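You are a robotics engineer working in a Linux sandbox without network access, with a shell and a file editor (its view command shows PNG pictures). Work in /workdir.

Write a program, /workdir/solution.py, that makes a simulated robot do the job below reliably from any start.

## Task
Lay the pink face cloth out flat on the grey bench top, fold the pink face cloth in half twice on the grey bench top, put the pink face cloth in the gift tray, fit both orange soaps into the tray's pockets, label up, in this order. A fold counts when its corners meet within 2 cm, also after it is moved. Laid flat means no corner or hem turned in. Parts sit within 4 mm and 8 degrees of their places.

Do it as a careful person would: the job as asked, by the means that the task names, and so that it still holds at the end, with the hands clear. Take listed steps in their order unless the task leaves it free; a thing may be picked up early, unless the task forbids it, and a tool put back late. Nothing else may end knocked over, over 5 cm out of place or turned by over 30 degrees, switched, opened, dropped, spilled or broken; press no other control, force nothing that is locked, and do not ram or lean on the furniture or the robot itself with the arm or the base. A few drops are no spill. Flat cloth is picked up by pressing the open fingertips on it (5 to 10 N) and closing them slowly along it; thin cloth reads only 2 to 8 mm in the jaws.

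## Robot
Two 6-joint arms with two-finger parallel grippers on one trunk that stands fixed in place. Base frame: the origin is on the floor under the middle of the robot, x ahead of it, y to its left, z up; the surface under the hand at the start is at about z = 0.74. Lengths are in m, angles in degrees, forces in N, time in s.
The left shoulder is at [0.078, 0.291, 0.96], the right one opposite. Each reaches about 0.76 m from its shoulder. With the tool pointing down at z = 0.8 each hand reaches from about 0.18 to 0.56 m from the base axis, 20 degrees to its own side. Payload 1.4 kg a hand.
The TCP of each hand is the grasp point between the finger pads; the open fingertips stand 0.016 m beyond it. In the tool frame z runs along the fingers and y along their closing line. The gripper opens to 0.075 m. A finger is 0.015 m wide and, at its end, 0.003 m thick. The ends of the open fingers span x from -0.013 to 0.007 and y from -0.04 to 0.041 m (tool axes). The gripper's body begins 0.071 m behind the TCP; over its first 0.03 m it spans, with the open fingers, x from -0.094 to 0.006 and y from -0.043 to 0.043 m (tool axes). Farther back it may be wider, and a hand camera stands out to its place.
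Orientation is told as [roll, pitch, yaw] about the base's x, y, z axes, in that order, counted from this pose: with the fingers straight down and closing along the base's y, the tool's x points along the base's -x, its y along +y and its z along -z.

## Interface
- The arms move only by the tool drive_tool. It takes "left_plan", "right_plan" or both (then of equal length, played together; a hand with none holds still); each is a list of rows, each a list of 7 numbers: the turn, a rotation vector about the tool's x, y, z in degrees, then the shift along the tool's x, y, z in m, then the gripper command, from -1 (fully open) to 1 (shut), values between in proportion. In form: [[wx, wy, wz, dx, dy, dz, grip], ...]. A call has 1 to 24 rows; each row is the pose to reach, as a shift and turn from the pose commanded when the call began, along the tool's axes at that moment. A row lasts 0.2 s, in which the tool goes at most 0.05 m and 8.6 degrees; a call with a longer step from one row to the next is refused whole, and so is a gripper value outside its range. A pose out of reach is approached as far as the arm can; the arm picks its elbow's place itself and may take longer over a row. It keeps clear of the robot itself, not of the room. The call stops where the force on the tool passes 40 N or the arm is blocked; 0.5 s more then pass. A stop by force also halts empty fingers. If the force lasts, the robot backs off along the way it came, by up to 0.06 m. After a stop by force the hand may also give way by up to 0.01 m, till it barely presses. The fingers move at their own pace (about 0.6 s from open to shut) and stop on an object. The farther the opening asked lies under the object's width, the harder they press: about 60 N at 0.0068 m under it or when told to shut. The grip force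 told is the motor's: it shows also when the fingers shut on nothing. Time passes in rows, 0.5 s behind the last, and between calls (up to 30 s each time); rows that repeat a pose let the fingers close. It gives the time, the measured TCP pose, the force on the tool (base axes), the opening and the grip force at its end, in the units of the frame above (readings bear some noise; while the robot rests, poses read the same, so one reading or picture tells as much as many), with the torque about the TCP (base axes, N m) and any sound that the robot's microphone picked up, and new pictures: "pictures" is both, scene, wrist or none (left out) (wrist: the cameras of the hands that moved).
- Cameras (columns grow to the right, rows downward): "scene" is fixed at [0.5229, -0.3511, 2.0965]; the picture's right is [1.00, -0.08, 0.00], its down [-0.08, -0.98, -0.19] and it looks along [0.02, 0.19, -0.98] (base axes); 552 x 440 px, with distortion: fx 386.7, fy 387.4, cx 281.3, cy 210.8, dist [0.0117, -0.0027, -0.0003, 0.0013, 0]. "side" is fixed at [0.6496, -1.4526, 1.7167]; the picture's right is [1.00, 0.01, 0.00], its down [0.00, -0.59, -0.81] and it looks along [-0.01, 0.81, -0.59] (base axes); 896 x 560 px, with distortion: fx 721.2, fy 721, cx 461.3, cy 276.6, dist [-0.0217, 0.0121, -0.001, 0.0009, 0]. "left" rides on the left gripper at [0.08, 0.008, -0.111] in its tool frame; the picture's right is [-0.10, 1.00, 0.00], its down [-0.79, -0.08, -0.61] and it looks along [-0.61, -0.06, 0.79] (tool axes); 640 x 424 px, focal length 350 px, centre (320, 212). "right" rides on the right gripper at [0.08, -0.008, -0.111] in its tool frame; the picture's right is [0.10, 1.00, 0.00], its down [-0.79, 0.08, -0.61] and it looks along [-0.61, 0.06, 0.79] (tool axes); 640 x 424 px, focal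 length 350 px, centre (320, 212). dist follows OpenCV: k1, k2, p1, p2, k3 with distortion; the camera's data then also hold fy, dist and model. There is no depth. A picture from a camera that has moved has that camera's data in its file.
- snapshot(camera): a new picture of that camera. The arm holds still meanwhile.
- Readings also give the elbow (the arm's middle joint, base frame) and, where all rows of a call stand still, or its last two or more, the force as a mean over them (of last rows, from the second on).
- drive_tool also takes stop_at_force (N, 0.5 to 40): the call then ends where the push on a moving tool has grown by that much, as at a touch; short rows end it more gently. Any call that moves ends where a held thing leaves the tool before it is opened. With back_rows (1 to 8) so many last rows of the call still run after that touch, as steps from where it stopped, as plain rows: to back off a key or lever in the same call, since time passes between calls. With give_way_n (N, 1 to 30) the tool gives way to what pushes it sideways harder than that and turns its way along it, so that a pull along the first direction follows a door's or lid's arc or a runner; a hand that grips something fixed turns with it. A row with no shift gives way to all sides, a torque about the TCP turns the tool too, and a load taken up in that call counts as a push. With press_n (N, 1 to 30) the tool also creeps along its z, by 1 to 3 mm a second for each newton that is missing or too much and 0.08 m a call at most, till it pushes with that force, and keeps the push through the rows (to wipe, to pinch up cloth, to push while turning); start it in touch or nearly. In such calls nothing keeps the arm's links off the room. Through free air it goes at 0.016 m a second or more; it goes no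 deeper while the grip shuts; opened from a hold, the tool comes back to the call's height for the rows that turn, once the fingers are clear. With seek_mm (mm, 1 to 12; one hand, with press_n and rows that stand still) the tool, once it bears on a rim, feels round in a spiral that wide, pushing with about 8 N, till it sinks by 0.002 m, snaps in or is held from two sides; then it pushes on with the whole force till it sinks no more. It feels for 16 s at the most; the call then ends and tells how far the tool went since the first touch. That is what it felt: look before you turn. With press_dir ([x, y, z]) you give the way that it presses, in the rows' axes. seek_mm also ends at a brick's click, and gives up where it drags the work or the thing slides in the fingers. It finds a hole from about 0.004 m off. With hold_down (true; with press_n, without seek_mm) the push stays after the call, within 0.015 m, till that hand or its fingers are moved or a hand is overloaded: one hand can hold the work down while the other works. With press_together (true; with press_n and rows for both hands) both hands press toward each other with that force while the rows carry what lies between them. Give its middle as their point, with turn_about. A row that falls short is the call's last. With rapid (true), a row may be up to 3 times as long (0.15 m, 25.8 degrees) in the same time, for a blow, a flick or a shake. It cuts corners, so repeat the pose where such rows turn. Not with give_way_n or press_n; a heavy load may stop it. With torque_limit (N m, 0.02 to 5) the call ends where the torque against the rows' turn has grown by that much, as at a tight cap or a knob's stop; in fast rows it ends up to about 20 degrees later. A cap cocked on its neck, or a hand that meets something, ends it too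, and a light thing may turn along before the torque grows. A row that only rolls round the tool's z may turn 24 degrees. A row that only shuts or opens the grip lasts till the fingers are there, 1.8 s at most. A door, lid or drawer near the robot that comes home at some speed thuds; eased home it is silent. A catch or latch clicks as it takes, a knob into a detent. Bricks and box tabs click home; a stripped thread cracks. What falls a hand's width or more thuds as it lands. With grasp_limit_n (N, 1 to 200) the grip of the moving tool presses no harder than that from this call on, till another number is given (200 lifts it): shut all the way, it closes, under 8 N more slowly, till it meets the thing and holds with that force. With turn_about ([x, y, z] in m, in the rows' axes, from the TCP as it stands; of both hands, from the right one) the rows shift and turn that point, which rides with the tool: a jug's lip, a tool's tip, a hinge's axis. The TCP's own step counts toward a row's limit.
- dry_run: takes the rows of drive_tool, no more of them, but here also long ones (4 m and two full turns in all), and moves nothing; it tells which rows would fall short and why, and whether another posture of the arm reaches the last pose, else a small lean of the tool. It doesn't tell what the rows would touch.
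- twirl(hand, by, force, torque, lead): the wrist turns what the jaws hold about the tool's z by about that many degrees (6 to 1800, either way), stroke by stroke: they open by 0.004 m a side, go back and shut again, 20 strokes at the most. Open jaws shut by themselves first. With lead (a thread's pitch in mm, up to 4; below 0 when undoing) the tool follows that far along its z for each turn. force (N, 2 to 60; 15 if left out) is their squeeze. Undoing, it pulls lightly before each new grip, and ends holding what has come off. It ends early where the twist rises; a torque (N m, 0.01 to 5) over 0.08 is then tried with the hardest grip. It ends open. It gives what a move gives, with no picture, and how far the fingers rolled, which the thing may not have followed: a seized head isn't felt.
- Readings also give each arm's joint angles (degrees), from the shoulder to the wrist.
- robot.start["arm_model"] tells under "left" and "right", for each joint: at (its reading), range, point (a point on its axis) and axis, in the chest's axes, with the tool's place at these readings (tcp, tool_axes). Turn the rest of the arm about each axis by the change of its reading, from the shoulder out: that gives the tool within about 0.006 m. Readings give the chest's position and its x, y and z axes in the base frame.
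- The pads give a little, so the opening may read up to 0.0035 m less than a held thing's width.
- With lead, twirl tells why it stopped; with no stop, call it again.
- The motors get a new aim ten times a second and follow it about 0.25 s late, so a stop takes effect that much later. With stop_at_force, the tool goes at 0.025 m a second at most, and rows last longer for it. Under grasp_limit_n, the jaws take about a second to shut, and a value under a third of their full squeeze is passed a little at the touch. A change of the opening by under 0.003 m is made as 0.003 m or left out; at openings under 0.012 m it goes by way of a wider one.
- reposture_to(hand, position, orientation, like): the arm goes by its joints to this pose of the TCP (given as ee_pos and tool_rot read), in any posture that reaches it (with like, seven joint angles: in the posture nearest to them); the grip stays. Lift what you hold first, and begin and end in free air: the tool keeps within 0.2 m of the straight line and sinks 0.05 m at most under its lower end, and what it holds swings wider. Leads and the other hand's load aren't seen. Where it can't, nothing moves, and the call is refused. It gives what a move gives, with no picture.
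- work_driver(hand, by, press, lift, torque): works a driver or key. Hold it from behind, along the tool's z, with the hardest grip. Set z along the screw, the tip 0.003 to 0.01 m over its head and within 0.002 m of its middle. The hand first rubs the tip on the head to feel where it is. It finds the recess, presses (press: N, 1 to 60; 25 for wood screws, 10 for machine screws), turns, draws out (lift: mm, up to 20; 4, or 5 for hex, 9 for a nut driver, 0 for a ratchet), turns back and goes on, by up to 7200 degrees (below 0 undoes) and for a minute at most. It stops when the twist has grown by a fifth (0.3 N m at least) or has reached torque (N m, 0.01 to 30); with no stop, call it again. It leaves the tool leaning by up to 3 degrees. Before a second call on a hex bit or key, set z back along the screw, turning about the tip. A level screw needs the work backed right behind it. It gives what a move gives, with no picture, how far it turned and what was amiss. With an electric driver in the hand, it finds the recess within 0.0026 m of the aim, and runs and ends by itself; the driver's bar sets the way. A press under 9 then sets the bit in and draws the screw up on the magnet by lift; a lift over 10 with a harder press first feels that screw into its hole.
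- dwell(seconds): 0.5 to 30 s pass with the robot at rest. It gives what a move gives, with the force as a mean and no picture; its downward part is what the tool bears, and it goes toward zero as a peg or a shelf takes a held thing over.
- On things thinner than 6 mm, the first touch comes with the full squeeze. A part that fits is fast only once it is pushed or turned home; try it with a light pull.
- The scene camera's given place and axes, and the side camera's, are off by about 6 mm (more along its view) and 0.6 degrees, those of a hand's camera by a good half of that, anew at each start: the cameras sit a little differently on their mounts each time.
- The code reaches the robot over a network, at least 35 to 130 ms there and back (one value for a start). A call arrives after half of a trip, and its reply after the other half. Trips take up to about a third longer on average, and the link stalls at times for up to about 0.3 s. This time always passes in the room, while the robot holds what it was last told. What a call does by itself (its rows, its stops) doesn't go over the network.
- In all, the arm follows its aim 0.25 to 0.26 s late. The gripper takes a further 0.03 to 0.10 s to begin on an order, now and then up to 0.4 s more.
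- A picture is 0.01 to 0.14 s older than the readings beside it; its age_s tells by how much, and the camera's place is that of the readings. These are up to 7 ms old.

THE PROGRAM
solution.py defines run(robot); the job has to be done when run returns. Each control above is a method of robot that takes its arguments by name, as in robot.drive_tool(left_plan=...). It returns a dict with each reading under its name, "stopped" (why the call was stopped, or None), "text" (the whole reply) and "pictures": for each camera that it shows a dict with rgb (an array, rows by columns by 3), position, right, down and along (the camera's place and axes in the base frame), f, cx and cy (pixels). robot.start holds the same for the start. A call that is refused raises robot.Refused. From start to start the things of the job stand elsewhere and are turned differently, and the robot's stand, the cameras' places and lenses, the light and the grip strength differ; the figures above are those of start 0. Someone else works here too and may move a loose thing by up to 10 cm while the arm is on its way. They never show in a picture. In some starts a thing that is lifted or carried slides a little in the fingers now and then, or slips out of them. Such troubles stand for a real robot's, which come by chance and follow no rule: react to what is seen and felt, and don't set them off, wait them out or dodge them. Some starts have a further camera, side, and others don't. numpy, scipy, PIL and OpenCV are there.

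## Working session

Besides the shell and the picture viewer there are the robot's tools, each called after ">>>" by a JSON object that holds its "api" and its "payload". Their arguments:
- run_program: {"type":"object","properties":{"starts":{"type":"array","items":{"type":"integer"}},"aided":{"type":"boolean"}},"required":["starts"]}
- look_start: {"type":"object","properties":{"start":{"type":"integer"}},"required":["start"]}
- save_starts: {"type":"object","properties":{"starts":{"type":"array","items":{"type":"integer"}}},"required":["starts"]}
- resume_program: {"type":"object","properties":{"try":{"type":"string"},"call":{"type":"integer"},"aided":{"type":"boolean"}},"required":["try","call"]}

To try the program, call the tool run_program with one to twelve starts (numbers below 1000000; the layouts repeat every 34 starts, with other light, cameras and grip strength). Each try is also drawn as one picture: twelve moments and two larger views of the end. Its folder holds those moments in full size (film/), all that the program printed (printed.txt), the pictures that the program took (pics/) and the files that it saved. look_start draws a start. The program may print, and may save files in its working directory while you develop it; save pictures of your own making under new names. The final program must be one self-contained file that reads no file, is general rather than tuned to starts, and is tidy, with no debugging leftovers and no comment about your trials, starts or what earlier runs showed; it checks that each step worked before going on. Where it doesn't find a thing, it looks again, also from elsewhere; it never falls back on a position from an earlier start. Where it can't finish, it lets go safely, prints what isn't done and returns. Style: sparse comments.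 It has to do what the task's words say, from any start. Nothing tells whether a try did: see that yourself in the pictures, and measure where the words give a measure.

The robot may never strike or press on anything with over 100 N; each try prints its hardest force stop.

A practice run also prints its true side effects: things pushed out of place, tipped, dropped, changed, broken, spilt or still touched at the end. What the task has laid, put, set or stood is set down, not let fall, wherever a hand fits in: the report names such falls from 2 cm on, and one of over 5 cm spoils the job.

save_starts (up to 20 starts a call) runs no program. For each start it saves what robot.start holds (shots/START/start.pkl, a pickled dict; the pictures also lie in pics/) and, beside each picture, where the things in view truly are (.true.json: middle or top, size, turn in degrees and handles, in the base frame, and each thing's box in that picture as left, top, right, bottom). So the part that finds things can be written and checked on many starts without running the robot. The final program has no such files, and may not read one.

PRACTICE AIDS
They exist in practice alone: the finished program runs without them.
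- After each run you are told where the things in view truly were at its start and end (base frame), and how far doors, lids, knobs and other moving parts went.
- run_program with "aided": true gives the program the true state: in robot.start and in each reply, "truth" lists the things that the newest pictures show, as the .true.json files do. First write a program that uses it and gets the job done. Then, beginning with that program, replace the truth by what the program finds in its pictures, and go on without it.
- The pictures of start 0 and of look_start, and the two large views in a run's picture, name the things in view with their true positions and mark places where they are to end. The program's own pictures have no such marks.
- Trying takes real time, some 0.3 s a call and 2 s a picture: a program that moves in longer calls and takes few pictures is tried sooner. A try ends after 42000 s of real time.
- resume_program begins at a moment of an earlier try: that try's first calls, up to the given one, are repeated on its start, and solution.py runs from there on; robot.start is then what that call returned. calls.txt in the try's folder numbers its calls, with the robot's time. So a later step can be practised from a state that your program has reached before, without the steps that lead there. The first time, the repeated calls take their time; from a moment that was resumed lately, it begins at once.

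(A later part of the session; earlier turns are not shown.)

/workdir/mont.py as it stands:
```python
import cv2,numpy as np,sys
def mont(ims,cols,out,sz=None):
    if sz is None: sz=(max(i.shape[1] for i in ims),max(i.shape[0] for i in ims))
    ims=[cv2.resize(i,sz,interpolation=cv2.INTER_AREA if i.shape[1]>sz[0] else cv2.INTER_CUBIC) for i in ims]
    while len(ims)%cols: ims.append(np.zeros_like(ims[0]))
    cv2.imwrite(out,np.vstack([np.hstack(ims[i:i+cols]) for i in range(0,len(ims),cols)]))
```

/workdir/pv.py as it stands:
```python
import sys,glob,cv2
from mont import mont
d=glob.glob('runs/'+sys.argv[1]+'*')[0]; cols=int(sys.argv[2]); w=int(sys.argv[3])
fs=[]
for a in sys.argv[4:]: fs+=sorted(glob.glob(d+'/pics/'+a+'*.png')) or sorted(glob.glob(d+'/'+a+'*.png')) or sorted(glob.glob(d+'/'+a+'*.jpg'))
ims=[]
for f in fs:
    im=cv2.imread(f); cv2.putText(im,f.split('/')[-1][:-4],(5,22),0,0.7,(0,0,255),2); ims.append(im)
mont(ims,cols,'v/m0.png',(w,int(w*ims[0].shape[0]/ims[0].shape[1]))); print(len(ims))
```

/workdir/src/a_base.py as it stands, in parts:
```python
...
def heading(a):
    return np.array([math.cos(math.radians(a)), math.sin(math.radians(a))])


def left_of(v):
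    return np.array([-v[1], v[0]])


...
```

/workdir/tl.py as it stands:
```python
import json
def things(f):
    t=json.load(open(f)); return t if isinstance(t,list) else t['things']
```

```bash
cd /workdir; python3 - <<'E'
import cv2,glob
from mont import mont
d='runs/009_start5/pics/'
ims=[cv2.imread(d+f'{n}_right.png') for n in (137,141,145,148,151)]
s=cv2.imread(d+'146_side.png'); h,w=s.shape[:2]; ims.append(s[h//5:h*4//5,w//5:w*4//5])
mont(ims,3,'v/a.png',(520,345))
E
```

```text
(no output)
```

View /workdir/v/a.png

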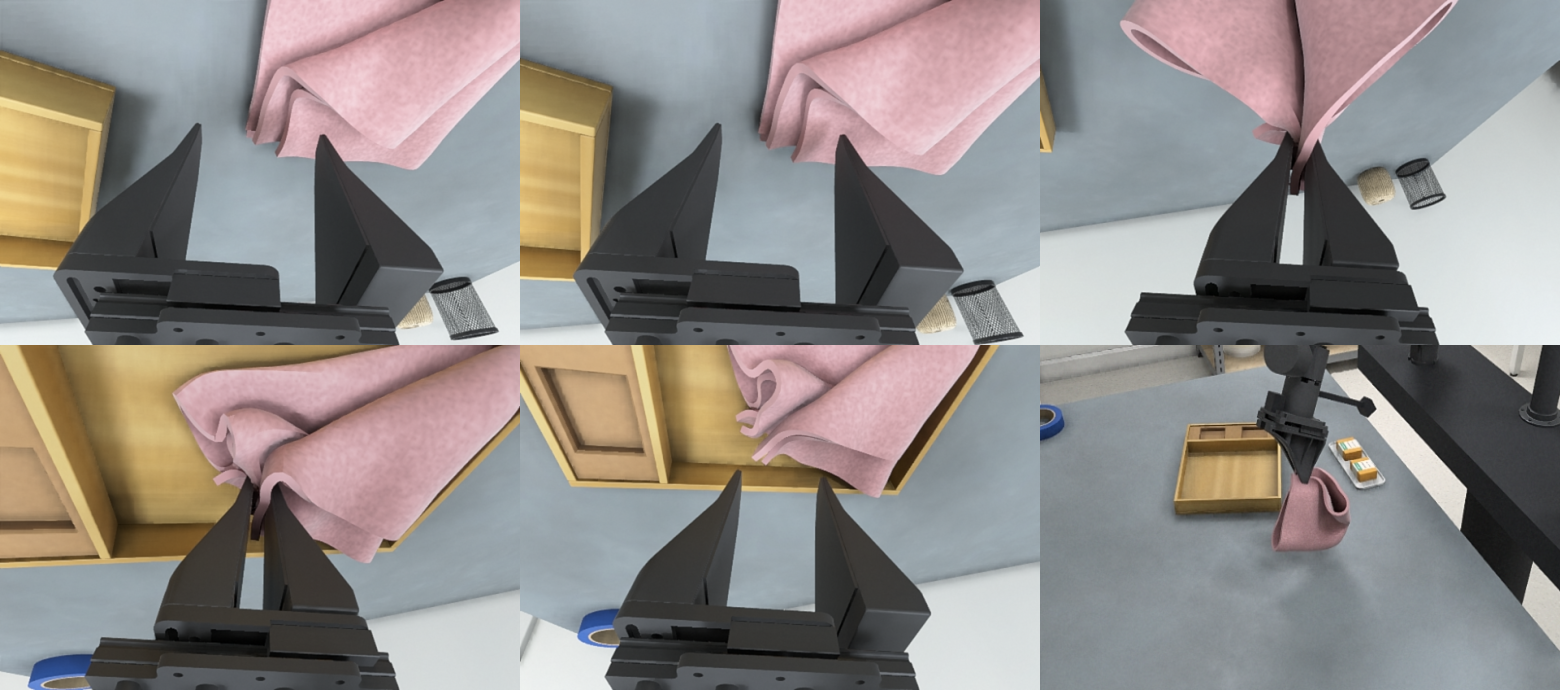

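```bash
cd /workdir; for n in 8 9 10 12; do echo == $n; grep -h "^VAR\|GAPS" runs/010_start$n/log.txt | tr -d "'" | cut -c1-200; done; python3 - <<'E'
exec(open('src/a_base.py').read())
from tl import things
out=[]
for n in range(34):
    T={x['name']:x for x in things(f'shots/{n}/pics/000_scene.true.json')}
    t=T['wooden gift tray']; d=heading(t['yaw']); P=[np.array(t['centre'][:2])+a*0.134*d+b*0.103*left_of(d) for a in (1,-1) for b in (1,-1)]; p=max(P,key=lambda p:p[1])
    b=T['grey bench top']; s=T['white soap tray']['centre']
    out.append(f"{n}: top({p[0]:.2f},{p[1]:.2f}) dish({s[0]:.2f},{s[1]+0.09:.2f}) edge {b['top'][0]-0.39:.3f},{b['top'][1]+0.59:.2f}")
for i in range(0,34,3): print(' | '.join(out[i:i+3]))
E
```

```text
== 8
VAR {k: 9, pinches: BCDEF, attempts: 7, lift: 0.07, hang: 0.32, laystep: 0.022, d1: 0.026, lean1: 7, d2: 0.036, s2: 0.045, lean2: 10, d3: 0.035, lean3: 32}
GAPS fold1 1-0:[4, 4] 2-3:[5, 7] 0-3:[11, 267] 1-2:[10, 264] z [3, 16, 16, 3] max 272
GAPS fold2 1-0:[5, 4] 2-3:[4, 24] 0-3:[15, 3] 1-2:[15, -17] z [3, 14, 12, 32] max 25
GAPS stow 1-0:[3, 6] 2-3:[-4, 24] 0-3:[13, 8] 1-2:[20, -10] z [3, 14, 12, 32] max 25
== 9
VAR {k: 7, pinches: BCDEF, attempts: 7, lift: 0.07, hang: 0.32, laystep: 0.04, d1: 0.02, lean1: 7, d2: 0.036, s2: 0.065, lean2: 16, d3: 0.045, lean3: 32}
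GAPS fold1 1-0:[-2, 0] 2-3:[0, 2] 0-3:[29, 264] 1-2:[27, 262] z [3, 13, 14, 3] max 266
GAPS fold2 1-0:[-2, 0] 2-3:[3, 17] 0-3:[12, 22] 1-2:[8, 5] z [3, 13, 15, 29] max 25
GAPS stow 1-0:[-1, -2] 2-3:[-12, 13] 0-3:[-10, 23] 1-2:[1, 9] z [3, 13, 15, 29] max 25
== 10
VAR {k: 8, pinches: BCDEF, attempts: 7, lift: 0.03, hang: 0.32, laystep: 0.022, d1: 0.02, lean1: 7, d2: 0.03, s2: 0.045, lean2: 10, d3: 0.035, lean3: 20}
GAPS fold1 1-0:[-2, 0] 2-3:[-4, 4] 0-3:[20, 268] 1-2:[22, 264] z [3, 15, 13, 3] max 268
GAPS fold2 1-0:[-1, 0] 2-3:[-7, 21] 0-3:[-1, 16] 1-2:[5, -5] z [3, 13, 23, 32] max 22
GAPS stow 1-0:[-1, -1] 2-3:[-20, 9] 0-3:[-12, 10] 1-2:[7, 1] z [3, 13, 23, 32] max 22
== 12
VAR {k: 2, pinches: BCDEF, attempts: 7, lift: 0.03, hang: 0.3, laystep: 0.04, d1: 0.02, lean1: 7, d2: 0.03, s2: 0.065, lean2: 10, d3: 0.045, lean3: 20}
GAPS fold1 1-0:[10, 1] 2-3:[25, 15] 0-3:[1, 265] 1-2:[-14, 252] z [3, 9, 5, 3] max 266
GAPS fold2 1-0:[9, 1] 2-3:[31, 7] 0-3:[20, 6] 1-2:[-2, 0] z [3, 9, 19, 31] max 31
GAPS stow 1-0:[2, 9] 2-3:[2, 31] 0-3:[0, 21] 1-2:[0, -2] z [3, 9, 19, 31] max 31
0: top(0.45,-0.03) dish(0.28,-0.18) edge 0.205,0.46 | 1: top(0.49,-0.17) dish(0.24,-0.23) edge 0.155,0.41 | 2: top(0.43,-0.07) dish(0.28,-0.18) edge 0.205,0.46
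3: top(0.50,-0.04) dish(0.24,-0.20) edge 0.155,0.41 | 4: top(0.52,-0.09) dish(0.24,-0.22) edge 0.155,0.41 | 5: top(0.49,-0.05) dish(0.29,-0.05) edge 0.205,0.56
6: top(0.57,-0.13) dish(0.23,-0.17) edge 0.155,0.41 | 7: top(0.47,-0.14) dish(0.24,-0.17) edge 0.155,0.46 | 8: top(0.36,-0.19) dish(0.23,-0.23) edge 0.155,0.41
9: top(0.58,0.08) dish(0.28,-0.05) edge 0.205,0.56 | 10: top(0.57,-0.04) dish(0.28,-0.08) edge 0.205,0.56 | 11: top(0.57,-0.17) dish(0.29,-0.23) edge 0.205,0.41
12: top(0.50,-0.09) dish(0.24,-0.10) edge 0.155,0.51 | 13: top(0.60,-0.03) dish(0.33,-0.13) edge 0.255,0.46 | 14: top(0.56,-0.22) dish(0.33,-0.24) edge 0.255,0.36
15: top(0.39,0.01) dish(0.25,-0.12) edge 0.155,0.51 | 16: top(0.59,-0.31) dish(0.29,-0.28) edge 0.205,0.36 | 17: top(0.64,-0.24) dish(0.30,-0.26) edge 0.205,0.36
18: top(0.58,0.30) dish(0.46,0.10) edge 0.193,0.92 | 19: top(0.43,-0.09) dish(0.28,-0.08) edge 0.205,0.56 | 20: top(0.58,-0.16) dish(0.27,-0.21) edge 0.205,0.41
21: top(0.44,-0.15) dish(0.23,-0.16) edge 0.155,0.46 | 22: top(0.41,-0.16) dish(0.24,-0.18) edge 0.155,0.46 | 23: top(0.55,-0.22) dish(0.28,-0.28) edge 0.205,0.36
24: top(0.59,0.01) dish(0.23,-0.11) edge 0.155,0.51 | 25: top(0.59,-0.13) dish(0.25,-0.13) edge 0.155,0.51 | 26: top(0.35,-0.21) dish(0.23,-0.23) edge 0.155,0.41
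27: top(0.42,-0.11) dish(0.24,-0.21) edge 0.155,0.41 | 28: top(0.62,-0.07) dish(0.34,-0.06) edge 0.255,0.56 | 29: top(0.32,-0.30) dish(0.23,-0.25) edge 0.155,0.36
30: top(0.52,-0.22) dish(0.24,-0.21) edge 0.155,0.41 | 31: top(0.40,0.02) dish(0.25,-0.08) edge 0.155,0.56 | 32: top(0.39,-0.10) dish(0.25,-0.18) edge 0.155,0.46
33: top(0.42,-0.11) dish(0.22,-0.18) edge 0.155,0.46
```

```bash
cd /workdir; ls runs/010_start10/pics | grep png | tail -12 | tr '\n' ' '; python3 pv.py 010_start10 3 520 $(ls runs/010_start10/pics | grep "left.png\|right.png" | tail -6 | cut -c1-7)
```

```text
129_right.png 133_left.png 133_right.png 139_scene.png 142_left.png 146_left.png 151_left.png 154_left.png 160_scene.png 163_right.png 166_right.png 171_scene.png 6
```

```bash
cd /workdir; python3 pv.py 010_start10 3 520 142 146 151 154 163 166
```

```text
6
```

View /workdir/v/m0.png

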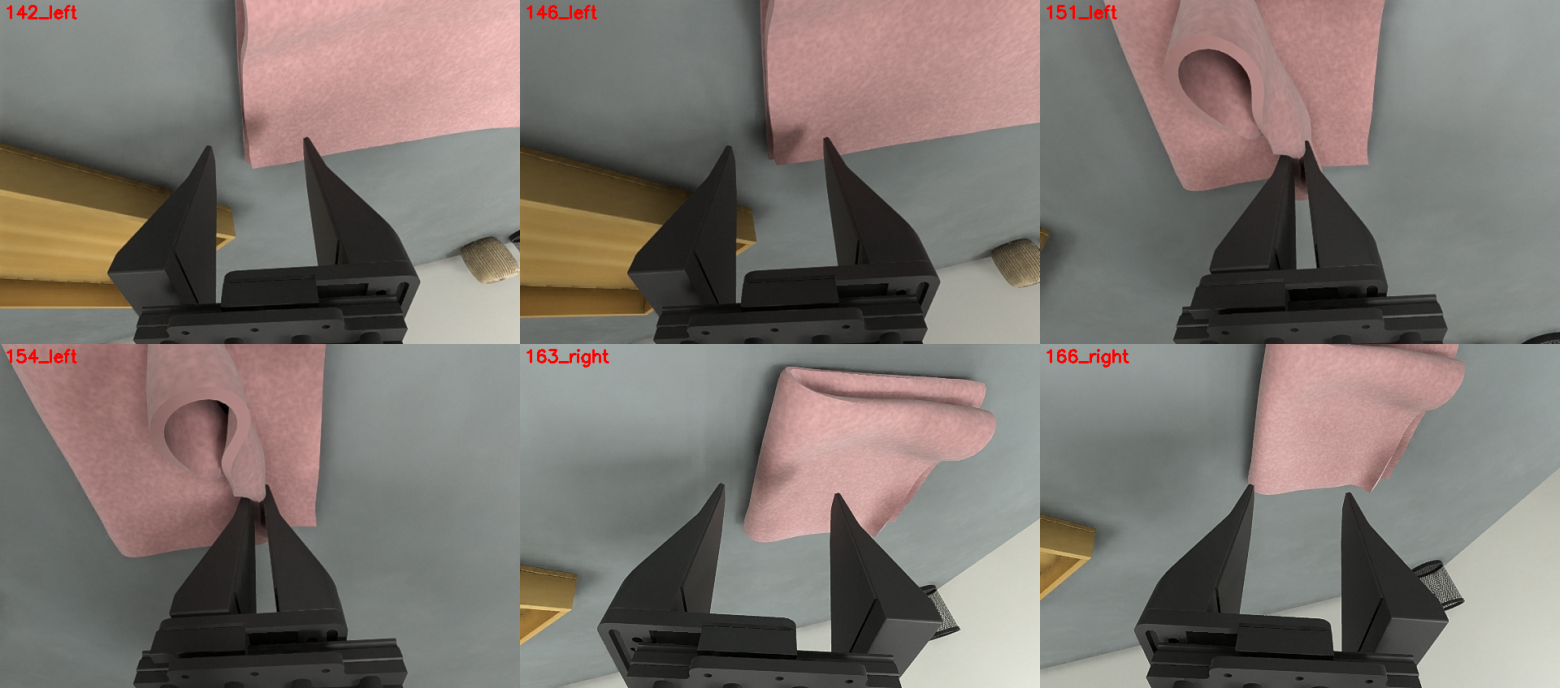

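```bash
cd /workdir && ls && ls src && wc -l src/*.py && cat mk.sh && cat src/a_base.py
```

```text
__pycache__
cs.py
e1.py
e2.py
e3.py
e4.py
e5.py
e6.py
ex.py
fake.py
geo.py
keys.py
kin.py
lib0.py
lib1.py
log.txt
mk.sh
mont.py
ov.py
pics
pv.py
runs
shots
sm.sh
solution.py
src
start0
t1.py
t2.py
t3.py
t4.py
t5.py
t6.py
t7.py
t8.py
t9.py
t_scene.py
t_tips.py
tl.py
v
a_base.py
b_vision.py
c_rig.py
d_things.py
e_cloth.py
f_soap.py
x10.py
x11.py
x12.py
x9.py
z_dev.py
  199 src/a_base.py
  231 src/b_vision.py
  231 src/c_rig.py
  197 src/d_things.py
  346 src/e_cloth.py
  180 src/f_soap.py
   21 src/x10.py
    6 src/x11.py
   38 src/x12.py
   21 src/x9.py
   41 src/z_dev.py
 1511 total
#!/bin/sh
cd /workdir; cat src/a_base.py src/b_vision.py src/c_rig.py $(ls src/d_*.py 2>/dev/null) src/e_cloth.py $(ls src/f_*.py 2>/dev/null) src/z_dev.py keys.py "$@" > solution.py
"""Spread a face cloth, fold it twice, lay it in the gift tray and seat two soaps."""
import itertools
import math
import re

import cv2
import numpy as np
from scipy.optimize import least_squares
from scipy.spatial.transform import Rotation as Rot

BENCH = 0.74
TIP = 0.016
SPAN = 0.075
CLOTH = 0.265
SIGN = {'left': 1.0, 'right': -1.0}
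HANDS = tuple(SIGN)
UP = np.array([0.0, 0.0, 1.0])
DOWN = np.diag([-1.0, 1.0, -1.0])


class Failed(Exception):
    """A step that did not work."""


# ---------------------------------------------------------------- geometry

def norm(v):
    return float(np.linalg.norm(v))


def unit(v):
    return np.asarray(v, float) / max(norm(v), 1e-9)


def bearing(v):
    return math.degrees(math.atan2(v[1], v[0]))


def heading(a):
    return np.array([math.cos(math.radians(a)), math.sin(math.radians(a))])


def left_of(v):
    return np.array([-v[1], v[0]])


def wrap(a, period=360):
    return (a + period / 2) % period - period / 2


def rx(a):
    c, s = math.cos(a), math.sin(a)
    return np.array([[1, 0, 0], [0, c, -s], [0, s, c]])


def ry(a):
    c, s = math.cos(a), math.sin(a)
    return np.array([[c, 0, s], [0, 1, 0], [-s, 0, c]])


def rz(a):
    c, s = math.cos(a), math.sin(a)
    return np.array([[c, -s, 0], [s, c, 0], [0, 0, 1]])


def turn_of(vector):
    return cv2.Rodrigues(np.asarray(vector, float))[0]


def turn_between(a, b):
    return Rot.from_matrix(a.T @ b).as_rotvec()


def tool(yaw, pitch=0.0, roll=0.0):
    """Fingers down and closing across `yaw`; pitch points them along it, roll to its left."""
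    return rz(math.radians(yaw)) @ ry(-math.radians(pitch)) @ rx(math.radians(roll)) @ DOWN


def over(xy, height, R):
    """TCP position that has the fingertips `height` above the bench at xy."""
    return np.array([xy[0], xy[1], BENCH + height]) - TIP * R[:, 2]


def tips(p, R):
    return p + TIP * R[:, 2]


# ---------------------------------------------------------------- arm model

UPPER, FORE, WRIST, BEND = 0.264, 0.2522, 0.0737, math.radians(13.76)
HAND = np.array([0.044, 0.0, 0.1666])
LIMITS = np.radians([[-144, 169], [-84, 114], [38, 171], [-82, 82], [7, 173], [-112, 112]])
STIFFNESS = np.array([80.0, 80.0, 80.0, 10.0, 10.0, 10.0])
FRICTION = np.radians([0.3, 1.2, 0.9, 0.65, 0.4, 0.55])
# Spheres round the gripper, the wrist and the camera: tool x, y, z and radius.
BULK = np.array([[0, 0.03, 0, 0.012], [0, -0.03, 0, 0.012], [-0.02, 0.04, -0.09, 0.022],
                 [-0.02, -0.04, -0.09, 0.022], [-0.06, 0, -0.095, 0.045],
                 [-0.044, 0, -0.1666, 0.069], [0.09, 0, -0.111, 0.02]])
PLATFORM = np.array([0.175, 0.41, 0.865])


def base_of(hand):
    return np.array([0.06, 0.3 * SIGN[hand], 0.96])


def forward(hand, q):
    """TCP position, orientation and position Jacobian at joint angles q."""
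    s = SIGN[hand]
    A = rz(-s * q[0])

    def link(a):
        return A[:, 0] * math.sin(a) + UP * math.cos(a)

    shoulder = base_of(hand) + 0.02 * A[:, 0]
    elbow = shoulder + UPPER * link(q[1])
    knuckle = elbow + FORE * link(q[1] + q[2] - BEND)
    pitch = q[1] + q[2] + q[3]
    wrist = knuckle + WRIST * link(pitch)
    B = A @ ry(pitch - math.pi)
    C = B @ rx(s * (q[4] - math.pi / 2))
    R = C @ rz(s * q[5]) @ DOWN
    p = wrist + R @ HAND
    axes = np.array([-s * UP, A[:, 1], A[:, 1], A[:, 1], s * B[:, 0], s * C[:, 2]])
    points = np.array([base_of(hand), shoulder, elbow, knuckle, wrist, wrist])
    return p, R, np.cross(axes, p - points).T


def inverse(hand, p, R):
    s = SIGN[hand]
    w = p - R @ HAND - base_of(hand)
    azimuth = math.atan2(w[1], w[0])
    M = rz(-azimuth) @ R @ DOWN
    pitch = math.atan2(M[0, 2], M[2, 2]) + math.pi
    x = math.hypot(w[0], w[1]) - 0.02 - WRIST * math.sin(pitch)
    z = w[2] - WRIST * math.cos(pitch)
    k = (x * x + z * z - UPPER ** 2 - FORE ** 2) / (2 * UPPER * FORE)
    if abs(k) > 1:
        return None
    bend = math.acos(k)
    lift = math.atan2(x, z) - math.atan2(FORE * math.sin(bend), UPPER + FORE * k)
    side = math.asin(-max(-1.0, min(1.0, M[1, 2])))
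    return np.array([-s * azimuth, lift, bend + BEND, pitch - lift - bend - BEND,
                     s * side + math.pi / 2, s * math.atan2(M[1, 0], M[1, 1])])


def reaches(hand, p, R):
    q = inverse(hand, p, R)
    if q is None or (q < LIMITS[:, 0]).any() or (q > LIMITS[:, 1]).any():
        return False
    centres = p + BULK[:, :3] @ R.T
    beyond = np.maximum(np.c_[centres[:, 0], abs(centres[:, 1]), centres[:, 2]] - PLATFORM, 0)
    post = np.linalg.norm(centres[:, :2] - base_of(hand)[:2], axis=1) - 0.06
    return bool((np.minimum(np.linalg.norm(beyond, axis=1), post) > BULK[:, 3]).all())


def gap_between(a, b):
    """Free room between two grippers at poses a and b."""
    ca, cb = a[0] + BULK[:, :3] @ a[1].T, b[0] + BULK[:, :3] @ b[1].T
    return float((np.linalg.norm(ca[:, None] - cb, axis=2) - BULK[:, 3, None] - BULK[:, 3]).min())


def leaning(hand, xy, height, R):
    """The pose nearest to R with the fingertips at a place, leaning as far as the reach needs."""
    out = unit(np.asarray(xy) - base_of(hand)[:2])
    axis = np.array([out[1], -out[0], 0])
    for twist in (0, 10, -10, 20, -20, 35, -35):
        for tilt in [*range(0, 76, 2), *range(-2, -30, -2)]:
            Q = turn_of(axis * math.radians(tilt)) @ rz(math.radians(twist)) @ R
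            if reaches(hand, over(xy, height, Q), Q):
                return over(xy, height, Q), Q
    raise Failed(f'the {hand} hand cannot reach [{xy[0]:.2f}, {xy[1]:.2f}]')


def grasps(hand, xy, wanted, slack=0):
    """Ways to set the fingertips down at xy, near one of the (yaw, roll) wanted: (cost, orientation)."""
    found = []
    margin = 0.012 * unit(np.asarray(xy) - base_of(hand)[:2])
    for rank, (yaw, roll) in enumerate(wanted):
        for off in range(-slack, slack + 1, 10 if slack > 20 else 5):
            for pitch in range(-32, 37, 4):
                R = tool(yaw + off, pitch, roll)
                if all(reaches(hand, over(xy + k * margin, z, R), R) for k, z in ((-0.5, -0.02), (1, 0), (1, 0.04))):
                    found.append((abs(off) + 0.7 * abs(pitch) + 12 * rank, R))
    return sorted(found, key=lambda f: f[0])


def across(direction):
    """Both ways of closing the fingers across a direction."""
    return [(bearing(direction), 0), (bearing(direction) + 180, 0)]


def along(inward, lean):
    """Both ways of closing the fingers along a direction, pointing into it by `lean`."""
    return [(bearing(inward) - 90, lean), (bearing(inward) + 90, -lean)]


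def yaw_of(R):
    return bearing(R[:, 1]) - 90
```

```bash
cd /workdir && cat src/b_vision.py src/c_rig.py
```

```text
# ---------------------------------------------------------------- pictures

# Corners of a finger in the tool frame, y counted outward from its pad.
FINGER = np.array([[0.008, 0, 0.016], [0.008, 0.003, 0.016], [-0.013, 0, 0.016], [-0.013, 0.003, 0.016],
                   [0.007, 0.025, -0.05], [0.007, -0.001, -0.05], [-0.05, -0.001, -0.05],
                   [-0.04, 0.028, -0.05], [0.007, 0.025, -0.075]])
HOUSING = np.array([[x, y, z] for x in (0.006, -0.09) for y in (-0.046, 0.046) for z in (-0.056, -0.1)])


class View:
    """A picture with its camera, and its colours as measured against the grey bench."""

    def __init__(self, picture):
        self.rgb = np.asarray(picture['rgb'], np.float32)
        self.at = np.array(picture['position'], float)
        u, _, vt = np.linalg.svd([picture['right'], picture['down'], picture['along']])
        self.axes = u @ vt
        self.K = np.array([[picture['f'], 0, picture['cx']],
                           [0, picture.get('fy') or picture['f'], picture['cy']], [0, 0, 1.0]])
        self.dist = np.array(np.zeros(5) if picture.get('dist') is None else picture['dist'], float)
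        self.seen = np.ones(self.rgb.shape[:2], np.uint8)
        self.grey = None

    def pixels(self, points):
        c = (np.asarray(points, float) - self.at) @ self.axes.T
        depth = np.maximum(c[..., 2], 1e-3)
        x, y = c[..., 0] / depth, c[..., 1] / depth
        k1, k2, p1, p2, k3 = self.dist
        r2 = np.minimum(x * x + y * y, 2.0)
        g = 1 + r2 * (k1 + r2 * (k2 + r2 * k3))
        x, y = x * g + 2 * p1 * x * y + p2 * (r2 + 2 * x * x), y * g + p1 * (r2 + 2 * y * y) + 2 * p2 * x * y
        return np.stack([self.K[0, 0] * x + self.K[0, 2], self.K[1, 1] * y + self.K[1, 2]], -1)

    def hide(self, points):
        hull = cv2.convexHull(self.pixels(points).astype(np.int32))
        cv2.fillConvexPoly(self.seen, hull, 0)
        cv2.polylines(self.seen, [hull], True, 0, 4)

    def hide_gripper(self, p, R, width):
        for part in [HOUSING] + [(FINGER + [0, width / 2, 0]) * [1, s, 1] for s in (1, -1)]:
            self.hide(p + part @ R.T)

    def mount_error(self, p, R, width):
        """How far the camera sits from its given place, in tool axes, going by the fingertips."""
        ends = p + np.array([[0.007, s * (width / 2 + 0.0016), TIP] for s in (1, -1)]) @ R.T
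        grey = cv2.GaussianBlur(self.rgb.mean(2), (0, 0), 0.8)
        found = []
        for u, v in self.pixels(ends).astype(int):
            window = grey[v - 30:v + 40, u - 32:u + 33]
            dark, bright = np.percentile(window, (4, 60))
            labels = cv2.connectedComponents((window < (dark + bright) / 2).astype(np.uint8))[1]
            rows, columns = np.nonzero(labels == np.bincount(labels[-1], minlength=2)[1:].argmax() + 1)
            if bright < 1.6 * dark or not len(rows) or rows.min() < 3:
                return None
            end = columns[rows < rows.min() + 3]
            if np.ptp(end) > 14:
                return None
            found.append([u - 32 + end.mean(), v - 30 + rows.min() - 0.5])
        fit = least_squares(lambda d: (self.pixels(ends - R @ d) - found).ravel(), np.zeros(3), x_scale=0.001)
        return fit.x if abs(fit.fun).max() < 4 and norm(fit.x) < 0.015 else None

    def balance(self, region=None):
        """Take the commonest nearly colourless tone as the bench's grey."""
        rgb = cv2.blur(self.rgb, (5, 5))
        use = (self.seen > 0) if region is None else region
        px = rgb[use & (rgb.max(2) < 250) & (rgb.min(2) > 45)][::3]
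        ab = np.log(px[:, [0, 2]] / px[:, 1:2])
        plain = (ab[:, 0] < 0.12) & (abs(ab[:, 1] + 0.03) < 0.18) & (ab[:, 0] > -0.22)
        self.grey = np.median(px[plain], 0) if plain.sum() > 200 else np.full(3, 160.0)


class Patch:
    """A view redrawn from straight above on a level plane; columns run along x, rows along y."""

    def __init__(self, view, low, high, res, z=BENCH + 0.003):
        self.low, self.res = np.array(low, float), res
        xs, ys = np.meshgrid(np.arange(low[0], high[0], res), np.arange(low[1], high[1], res))
        uv = view.pixels(np.stack([xs, ys, np.full_like(xs, z)], -1)).astype(np.float32)
        rgb = cv2.remap(view.rgb, uv, None, cv2.INTER_LINEAR, borderMode=cv2.BORDER_REPLICATE)
        self.seen = cv2.remap(view.seen, uv, None, cv2.INTER_NEAREST) > 0
        self.xy = np.stack([xs, ys], -1)
        rgb = cv2.GaussianBlur(rgb, (0, 0), 0.8)
        self.glare = rgb[..., 0] > 249
        rgb = rgb * (view.grey[1] / view.grey)
        self.light = rgb[..., 1] / view.grey[1]
        self.red = (rgb[..., 0] - rgb[..., 1]) / (rgb[..., 1] + 12)
        self.yellow = (rgb[..., 1] - rgb[..., 2]) / (rgb[..., 1] + 12)
        self.rgb = rgb  #DEV

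    def place(self, px):
        return self.low + np.asarray(px, float) * self.res

    def pink(self):
        level = np.where(self.yellow < 0.03 + 0.4 * self.red, self.red, 0).astype(np.float32)
        size = int(0.03 / self.res) | 1
        smooth = cv2.blur(level, (size // 5 | 1, size // 5 | 1))
        peak = cv2.dilate(smooth, np.ones((size, size), np.uint8))
        # The cloth is the first thing to be overexposed, and then loses its colour.
        mask = (level > np.clip(0.5 * peak, 0.06, 0.17)) | (self.glare & (self.yellow < 0.09))
        mask &= self.seen & (self.light > 0.2)
        return cv2.morphologyEx(mask.astype(np.uint8), cv2.MORPH_OPEN, np.ones((3, 3), np.uint8))

    def wood(self):
        return ramp(self.yellow, 0.08, 0.18) * ramp(self.red, -0.08, -0.02) * self.seen

    def mean_over(self, level, yaw, *boxes):
        """At each place, the mean level in boxes (x, y, half length, half width) turned by yaw."""
        half = int(max(math.hypot(abs(x) + a, abs(y) + b) for x, y, a, b in boxes) / self.res) + 2
        xy = np.stack(np.meshgrid(*[np.arange(-half, half + 1) * self.res] * 2), -1)
        u, v = xy @ heading(yaw), xy @ heading(yaw + 90)
        kernel = sum(np.clip(0.5 + np.minimum(a - abs(u - x), b - abs(v - y)) / self.res, 0, 1)
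                     for x, y, a, b in boxes)
        return cv2.filter2D(level.astype(np.float32), -1, kernel / kernel.sum(), borderType=cv2.BORDER_CONSTANT)


def ramp(level, start, end):
    return np.clip((level - start) / (end - start), 0, 1)


def fit_line(points):
    middle = points.mean(0)
    return middle, np.linalg.svd(points - middle, full_matrices=False)[2][0]


def crossing(a, b):
    return a[0] + a[1] * np.linalg.solve(np.c_[a[1], -b[1]], b[0] - a[0])[0]


class Corner:
    def __init__(self, index, xy, inward, angle):
        self.index, self.xy, self.inward, self.angle = index, xy, inward, angle


class Outline:
    """The cloth's silhouette: points 2 mm apart, anticlockwise, and its corners."""

    STEP = 0.002

    def __init__(self, points):
        if cv2.contourArea(points.astype(np.float32), True) < 0:
            points = points[::-1]
        points = sum(np.roll(points, k, 0) for k in range(-2, 3)) / 5
        ring = np.vstack([points, points[:1]])
        run = np.r_[0, np.cumsum(np.linalg.norm(np.diff(ring, axis=0), axis=1))]
        at = np.arange(0, run[-1], self.STEP)
        self.points = np.c_[np.interp(at, run, ring[:, 0]), np.interp(at, run, ring[:, 1])]
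        m = cv2.moments((self.points * 1000).astype(np.float32))
        self.area = m['m00'] / 1e6
        self.centre = np.array([m['m10'], m['m01']]) / m['m00'] / 1000
        self.corners = self.find_corners()

    def stretch(self, a, b):
        return self.points[np.arange(a, b + 1) % len(self.points)]

    def find_corners(self):
        pts = self.points
        ahead = np.roll(pts, -14, 0) - np.roll(pts, -3, 0)
        behind = np.roll(pts, 3, 0) - np.roll(pts, 14, 0)
        bend = wrap(np.degrees(np.arctan2(ahead[:, 1], ahead[:, 0]) - np.arctan2(behind[:, 1], behind[:, 0])))
        bend = sum(np.roll(bend, k) for k in range(-3, 4)) / 7
        peak = np.max([np.roll(bend, k) for k in range(-12, 13)], 0)
        corners = []
        for i in np.flatnonzero((bend >= peak) & (bend > 38)):
            inward = unit(unit(ahead[i]) - unit(behind[i]))
            near = self.stretch(i - 6, i + 6)
            k = int(np.argmin(near @ inward))
            corners.append(Corner(i + k - 6, near[k], inward, 180 - bend[i]))
        return corners

    def between(self, a, b):
        return self.stretch(a.index, a.index + (b.index - a.index) % len(self.points))

    def bulge(self, a, b):
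        """How far the outline strays from the straight line from corner a on to corner b."""
        return float(abs((self.between(a, b) - a.xy) @ left_of(unit(b.xy - a.xy))).max())

    def quad(self):
        """The four crossings of the sides of the enclosing rectangle, each side fitted by itself."""
        box = cv2.boxPoints(cv2.minAreaRect((self.points * 1000).astype(np.float32))) / 1000
        if cv2.contourArea(box.astype(np.float32), True) < 0:
            box = box[::-1]
        ends = [int(np.argmin(np.linalg.norm(self.points - c, axis=1))) for c in box]
        lines = []
        for a, b in zip(ends, ends[1:] + ends[:1]):
            side = self.stretch(a, a + (b - a) % len(self.points))
            lines.append(fit_line(side[len(side) // 10:len(side) - len(side) // 10]))
        return np.array([crossing(lines[i - 1], lines[i]) for i in range(4)])

    def is_flat(self):
        if self.area < 0.955 * CLOTH ** 2:
            return False
        quad = self.quad()
        sides = np.linalg.norm(quad - np.roll(quad, 1, 0), axis=1)
        cut = max(np.linalg.norm(self.points - c, axis=1).min() for c in quad)
        return sides.min() > 0.955 * CLOTH and cut < 0.011


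def cloth_outline(patch):
    mask = cv2.morphologyEx(patch.pink(), cv2.MORPH_CLOSE, np.ones((3, 3), np.uint8))
    contours = cv2.findContours(mask, cv2.RETR_EXTERNAL, cv2.CHAIN_APPROX_NONE)[0]
    best, most = None, 0.03
    for contour in contours:
        if 0.006 < cv2.contourArea(contour) * patch.res ** 2 < 1.4 * CLOTH ** 2:
            inside = cv2.drawContours(np.zeros_like(mask), [contour], 0, 1, -1) > 0
            pinkness = np.percentile(patch.red[inside] - patch.yellow[inside], 80)
            if pinkness > most:
                best, most = contour, pinkness
    return None if best is None else Outline(patch.place(best[:, 0]))


def match_outline(view, points, xy, radius, search):
    """Where a hand camera sees the stretch of the outline round xy: the shift, or None."""
    res, half = 0.001, 1.5 * radius + search
    patch = Patch(view, xy - half, xy + half, res)
    sample = np.where(patch.seen, 2.0 * patch.pink() - 1, 0)
    pad = int(search / res)
    drawn = np.zeros(np.add(sample.shape, 2 * pad), np.uint8)
    cv2.fillPoly(drawn, [np.round(((points - patch.low) / res + pad) * 8).astype(np.int32)], 1, shift=3)
    drawn = 2 * drawn.astype(np.float32) - 1
    shifts = (pad - np.stack(np.meshgrid(np.arange(2 * pad + 1), np.arange(2 * pad + 1)), -1)) * res
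    shift = np.zeros(2)
    for spread in (max(radius, 0.8 * search), radius, radius):
        weight = np.exp(-((patch.xy - xy - shift) ** 2).sum(-1) / (2 * spread ** 2)) * patch.seen
        if (weight * (sample > 0)).sum() < 0.03 * weight.sum():
            return None
        score = cv2.matchTemplate(drawn, (sample * weight / weight.sum()).astype(np.float32), cv2.TM_CCORR)
        best = np.unravel_index(np.argmax(score - 0.015 * (shifts ** 2).sum(-1) / search ** 2), score.shape)
        shift = shifts[best]
    return shift if score[best] > 0.8 and abs(shift).max() < search else None


# ---------------------------------------------------------------- motion

class Arm:
    """What one arm was told, what it is meant to do, and how it lags."""

    def __init__(self, pose, width):
        self.sent = self.goal = pose
        self.width = width
        self.adrift = False
        self.side = np.zeros(6)
        self.lead = np.array([-FRICTION, FRICTION])
        self.mounts = []
        self.grey = None


class Rig:
    """Moves the hands through absolute poses, leading each joint by its friction."""

    def __init__(self, robot):
        self.robot = robot
        self.reply = robot.start
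        self.arms = {h: Arm(self.pose(h), 0.0 if self.squeeze(h) > 3 else self.width(h)) for h in HANDS}
        for hand in HANDS:
            if hand in self.reply.get('pictures', {}):
                self.hand_view(hand)

    def pose(self, hand):
        R = Rot.from_euler('xyz', self.reply[hand + '_tool_rot'], degrees=True).as_matrix() @ DOWN
        return np.array(self.reply[hand + '_ee_pos'], float), R

    def width(self, hand):
        return self.reply[hand + '_width']

    def squeeze(self, hand):
        return self.reply[hand + '_finger_force']

    def aims(self, hand, poses, push):
        arm = self.arms[hand]
        before, aims = inverse(hand, *arm.goal), []
        for p, R, width in poses:
            q = inverse(hand, p, R)
            if q is not None and before is not None:
                arm.side = np.clip(arm.side + (q - before) / math.radians(0.25), -1, 1)
                lead = arm.lead.mean(0) + arm.side * (arm.lead[1] - arm.lead[0]) / 2
                if push:
                    lead = lead - push * forward(hand, q)[2][2] / STIFFNESS
                p, R, _ = forward(hand, q + lead)
            aims.append((p, R, width))
            before = q
        return aims

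    @staticmethod
    def subdivide(starts, paths, step, degrees):
        rows, now = {h: [] for h in paths}, dict(starts)
        for stops in zip(*paths.values()):
            legs, count = {}, 1
            for hand, stop in zip(paths, stops):
                p0, R0, w0 = now[hand]
                now[hand] = p, R, w = [old if new is None else new for old, new in zip(now[hand], stop)]
                legs[hand] = p0, R0, w0, p - p0, turn_between(R0, R), w - w0
                count = max(count, math.ceil(norm(p - p0) / step - 1e-6),
                            math.ceil(math.degrees(norm(legs[hand][4])) / degrees - 1e-6))
            for hand, (p0, R0, w0, dp, dr, dw) in legs.items():
                rows[hand] += [(p0 + f * dp, R0 @ turn_of(f * dr), w0 + f * dw)
                               for f in np.arange(1, count + 1) / count]
        return rows

    def plans(self, rows):
        plans = {}
        for hand, poses in rows.items():
            (p0, R0), before = self.arms[hand].sent, np.zeros(3)
            plan = plans[hand + '_plan'] = []
            for p, R, width in poses:
                turn = np.degrees(turn_between(R0, R))
                before = min((turn, turn - 360 * unit(turn)), key=lambda t: norm(t - before))
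                plan.append(np.r_[before, R0.T @ (p - p0), np.clip(round(1 - 2 * width / SPAN, 4), -1, 1)].tolist())
        return plans

    def feasible(self, rows):
        sparse = {h: r[::-math.ceil(len(r) / 24)][::-1] for h, r in rows.items()}
        text = self.robot.dry_run(**self.plans(sparse))['text']
        if 'fall short' in text: log('  | DRY', text[:200])  #DEV
        return 'fall short' not in text

    def move(self, paths, step=0.03, push=0.0, hold=0, check=False, pictures=None, **options):
        """Play paths of (position, orientation, opening), None keeping a value; True if not cut short."""
        arms = {h: self.arms[h] for h in paths}
        sides = {h: a.side for h, a in arms.items()}
        poses = self.subdivide({h: (*a.goal, a.width) for h, a in arms.items()}, paths, step, 7.5)
        aims = {h: self.aims(h, poses[h], push) for h in arms}
        rows = self.subdivide({h: (*a.sent, a.width) for h, a in arms.items()}, aims, 0.049, 8.4)
        if check and not self.feasible(rows):
            for hand, arm in arms.items():
                arm.side = sides[hand]
            return False
        rows = {h: r + r[-1:] * hold for h, r in rows.items()}
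        left = len(next(iter(rows.values())))
        while left:
            done = min(left, 24)
            extra = {'pictures': pictures} if pictures and done == left else {}
            self.reply = self.robot.drive_tool(**self.plans({h: r[:done] for h, r in rows.items()}),
                                               **options, **extra)
            dev_reply(self.reply)  #DEV
            short = re.findall(r'out of reach.*?row (\d+).*?short by ([\d.]+) m', self.reply['text'])
            if short:
                done = min(int(row) for row, _ in short)
            for hand, arm in arms.items():
                *arm.sent, arm.width = rows[hand][done - 1]
                arm.adrift |= bool(short)
            if self.reply['stopped'] or any(float(by) > 0.003 for _, by in short):
                for hand, arm in arms.items():
                    arm.goal, arm.side = self.pose(hand), np.zeros(6)
                    if self.reply['stopped']:
                        arm.sent = arm.goal
                return False
            rows, left = {h: r[done:] for h, r in rows.items()}, left - done
        for hand, arm in arms.items():
            arm.goal = poses[hand][-1][:2]
        return True

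    def stay(self, hands, rows=1, **options):
        return self.move({h: [(None, None, None)] * rows for h in hands}, **options)

    def grip(self, hands, width, **options):
        return self.move({h: [(None, None, width)] for h in hands}, **options)

    def travel(self, goals, width=None, then=None, **options):
        """Go to poses through free air along the joints' own arcs, and on through `then`."""
        paths = {}
        for hand, goal in goals.items():
            q0, q1 = inverse(hand, *self.arms[hand].goal), inverse(hand, *goal)
            paths[hand] = [(*goal, width)] if q0 is None else (q0, q1)
        count = 1
        for hand, ends in paths.items():
            if len(ends) == 2:
                (p0, R0), (p1, R1) = self.arms[hand].goal, goals[hand]
                count = max(count, math.ceil(norm(p1 - p0) / 0.037),
                            math.ceil(math.degrees(norm(turn_between(R0, R1))) / 7))
        for hand, ends in paths.items():
            if len(ends) == 2:
                floor = min(self.arms[hand].goal[0][2], goals[hand][0][2])
                steps = [forward(hand, ends[0] + (ends[1] - ends[0]) * k / count)[:2] for k in range(1, count + 1)]
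                paths[hand] = [(np.r_[p[:2], max(p[2], floor)], R, width) for p, R in steps]
            else:
                paths[hand] = ends * count
            paths[hand] += then[hand] if then else []
        return self.move(paths, step=0.044, check=True, **options)

    def settle(self, hands, within=0.002, tries=3, **options):
        """Work off what the joints' friction has left of the error."""
        for _ in range(tries):
            astray = []
            for hand in hands:
                arm, now = self.arms[hand], self.pose(hand)
                if norm(now[0] - arm.goal[0]) < within and norm(turn_between(now[1], arm.goal[1])) < 0.02:
                    continue
                wanted, reached = inverse(hand, *arm.goal), inverse(hand, *now)
                if wanted is None or reached is None:
                    continue
                astray.append(hand)
                for j, error in enumerate(wanted - reached):
                    if abs(error) > math.radians(0.07):
                        if abs(arm.side[j]) > 0.9:
                            arm.lead[int(arm.side[j] > 0), j] += 0.9 * error
                        arm.side[j] = math.copysign(1, error)
                arm.lead = np.clip(arm.lead, np.array([-FRICTION, FRICTION]) - 0.025,
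                                   np.array([-FRICTION, FRICTION]) + 0.025)
            if not astray:
                break
            self.stay(hands, 2, **options)

    def rise(self, hands, height, width=None):
        """Straight up until the fingertips are that high."""
        paths = {}
        for hand in hands:
            p, R = self.arms[hand].goal
            end = tips(p, R)
            if end[2] < BENCH + height - 0.002:
                paths[hand] = [(*leaning(hand, end[:2], height, R), width)]
        return self.move(paths) if paths else True

    def park(self, hands=HANDS):
        """Out of the way at the sides, with open fingers."""
        goals = {}
        for hand in hands:
            R = tool(55 * SIGN[hand])
            goal = over((0.21, 0.53 * SIGN[hand]), 0.17, R), R
            if norm(self.arms[hand].goal[0] - goal[0]) > 0.01:
                goals[hand] = goal
        self.rise(goals, 0.1)
        if goals and not self.travel(goals, SPAN):
            for hand in goals:
                self.arms[hand].adrift = True
        for hand, (p, R) in goals.items():
            arm = self.arms[hand]
            if arm.adrift:
                rpy = Rot.from_matrix(R @ DOWN).as_euler('xyz', degrees=True)
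                try:
                    self.reply = self.robot.reposture_to(hand=hand, position=p.tolist(), orientation=rpy.tolist())
                except self.robot.Refused:
                    continue
                dev_show(self, hand, 'reposture')  #DEV
                arm.sent = arm.goal = self.pose(hand) if self.reply['stopped'] else (p, R)
                arm.side, arm.adrift = np.zeros(6), False

    def hand_view(self, hand):
        """The hand camera's picture in the last reply, placed by the fingertips that it shows."""
        if hand not in self.reply.get('pictures', {}):
            self.stay([hand], pictures='wrist')
        arm, view = self.arms[hand], View(self.reply['pictures'][hand])
        p, R = self.pose(hand)
        if self.width(hand) > 0.035 and self.squeeze(hand) < 2:
            error = view.mount_error(p, R, self.width(hand))
            if error is not None:
                arm.mounts.append(error)
        if arm.mounts:
            view.at = view.at + R @ np.median(arm.mounts, 0)
        view.hide_gripper(p, R, self.width(hand))
        view.balance()
        return view

    def fixed_view(self, camera='scene'):
        reply = self.robot.snapshot(camera=camera)
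        dev_reply(reply)  #DEV
        view = View(reply['pictures'][camera])
        ahead = [[0.3, -0.3, BENCH], [0.75, -0.3, BENCH], [0.75, 0.35, BENCH], [0.3, 0.35, BENCH]]
        region = cv2.fillConvexPoly(np.zeros_like(view.seen), view.pixels(ahead).astype(np.int32), 1)
        view.balance(region > 0)
        return view
```

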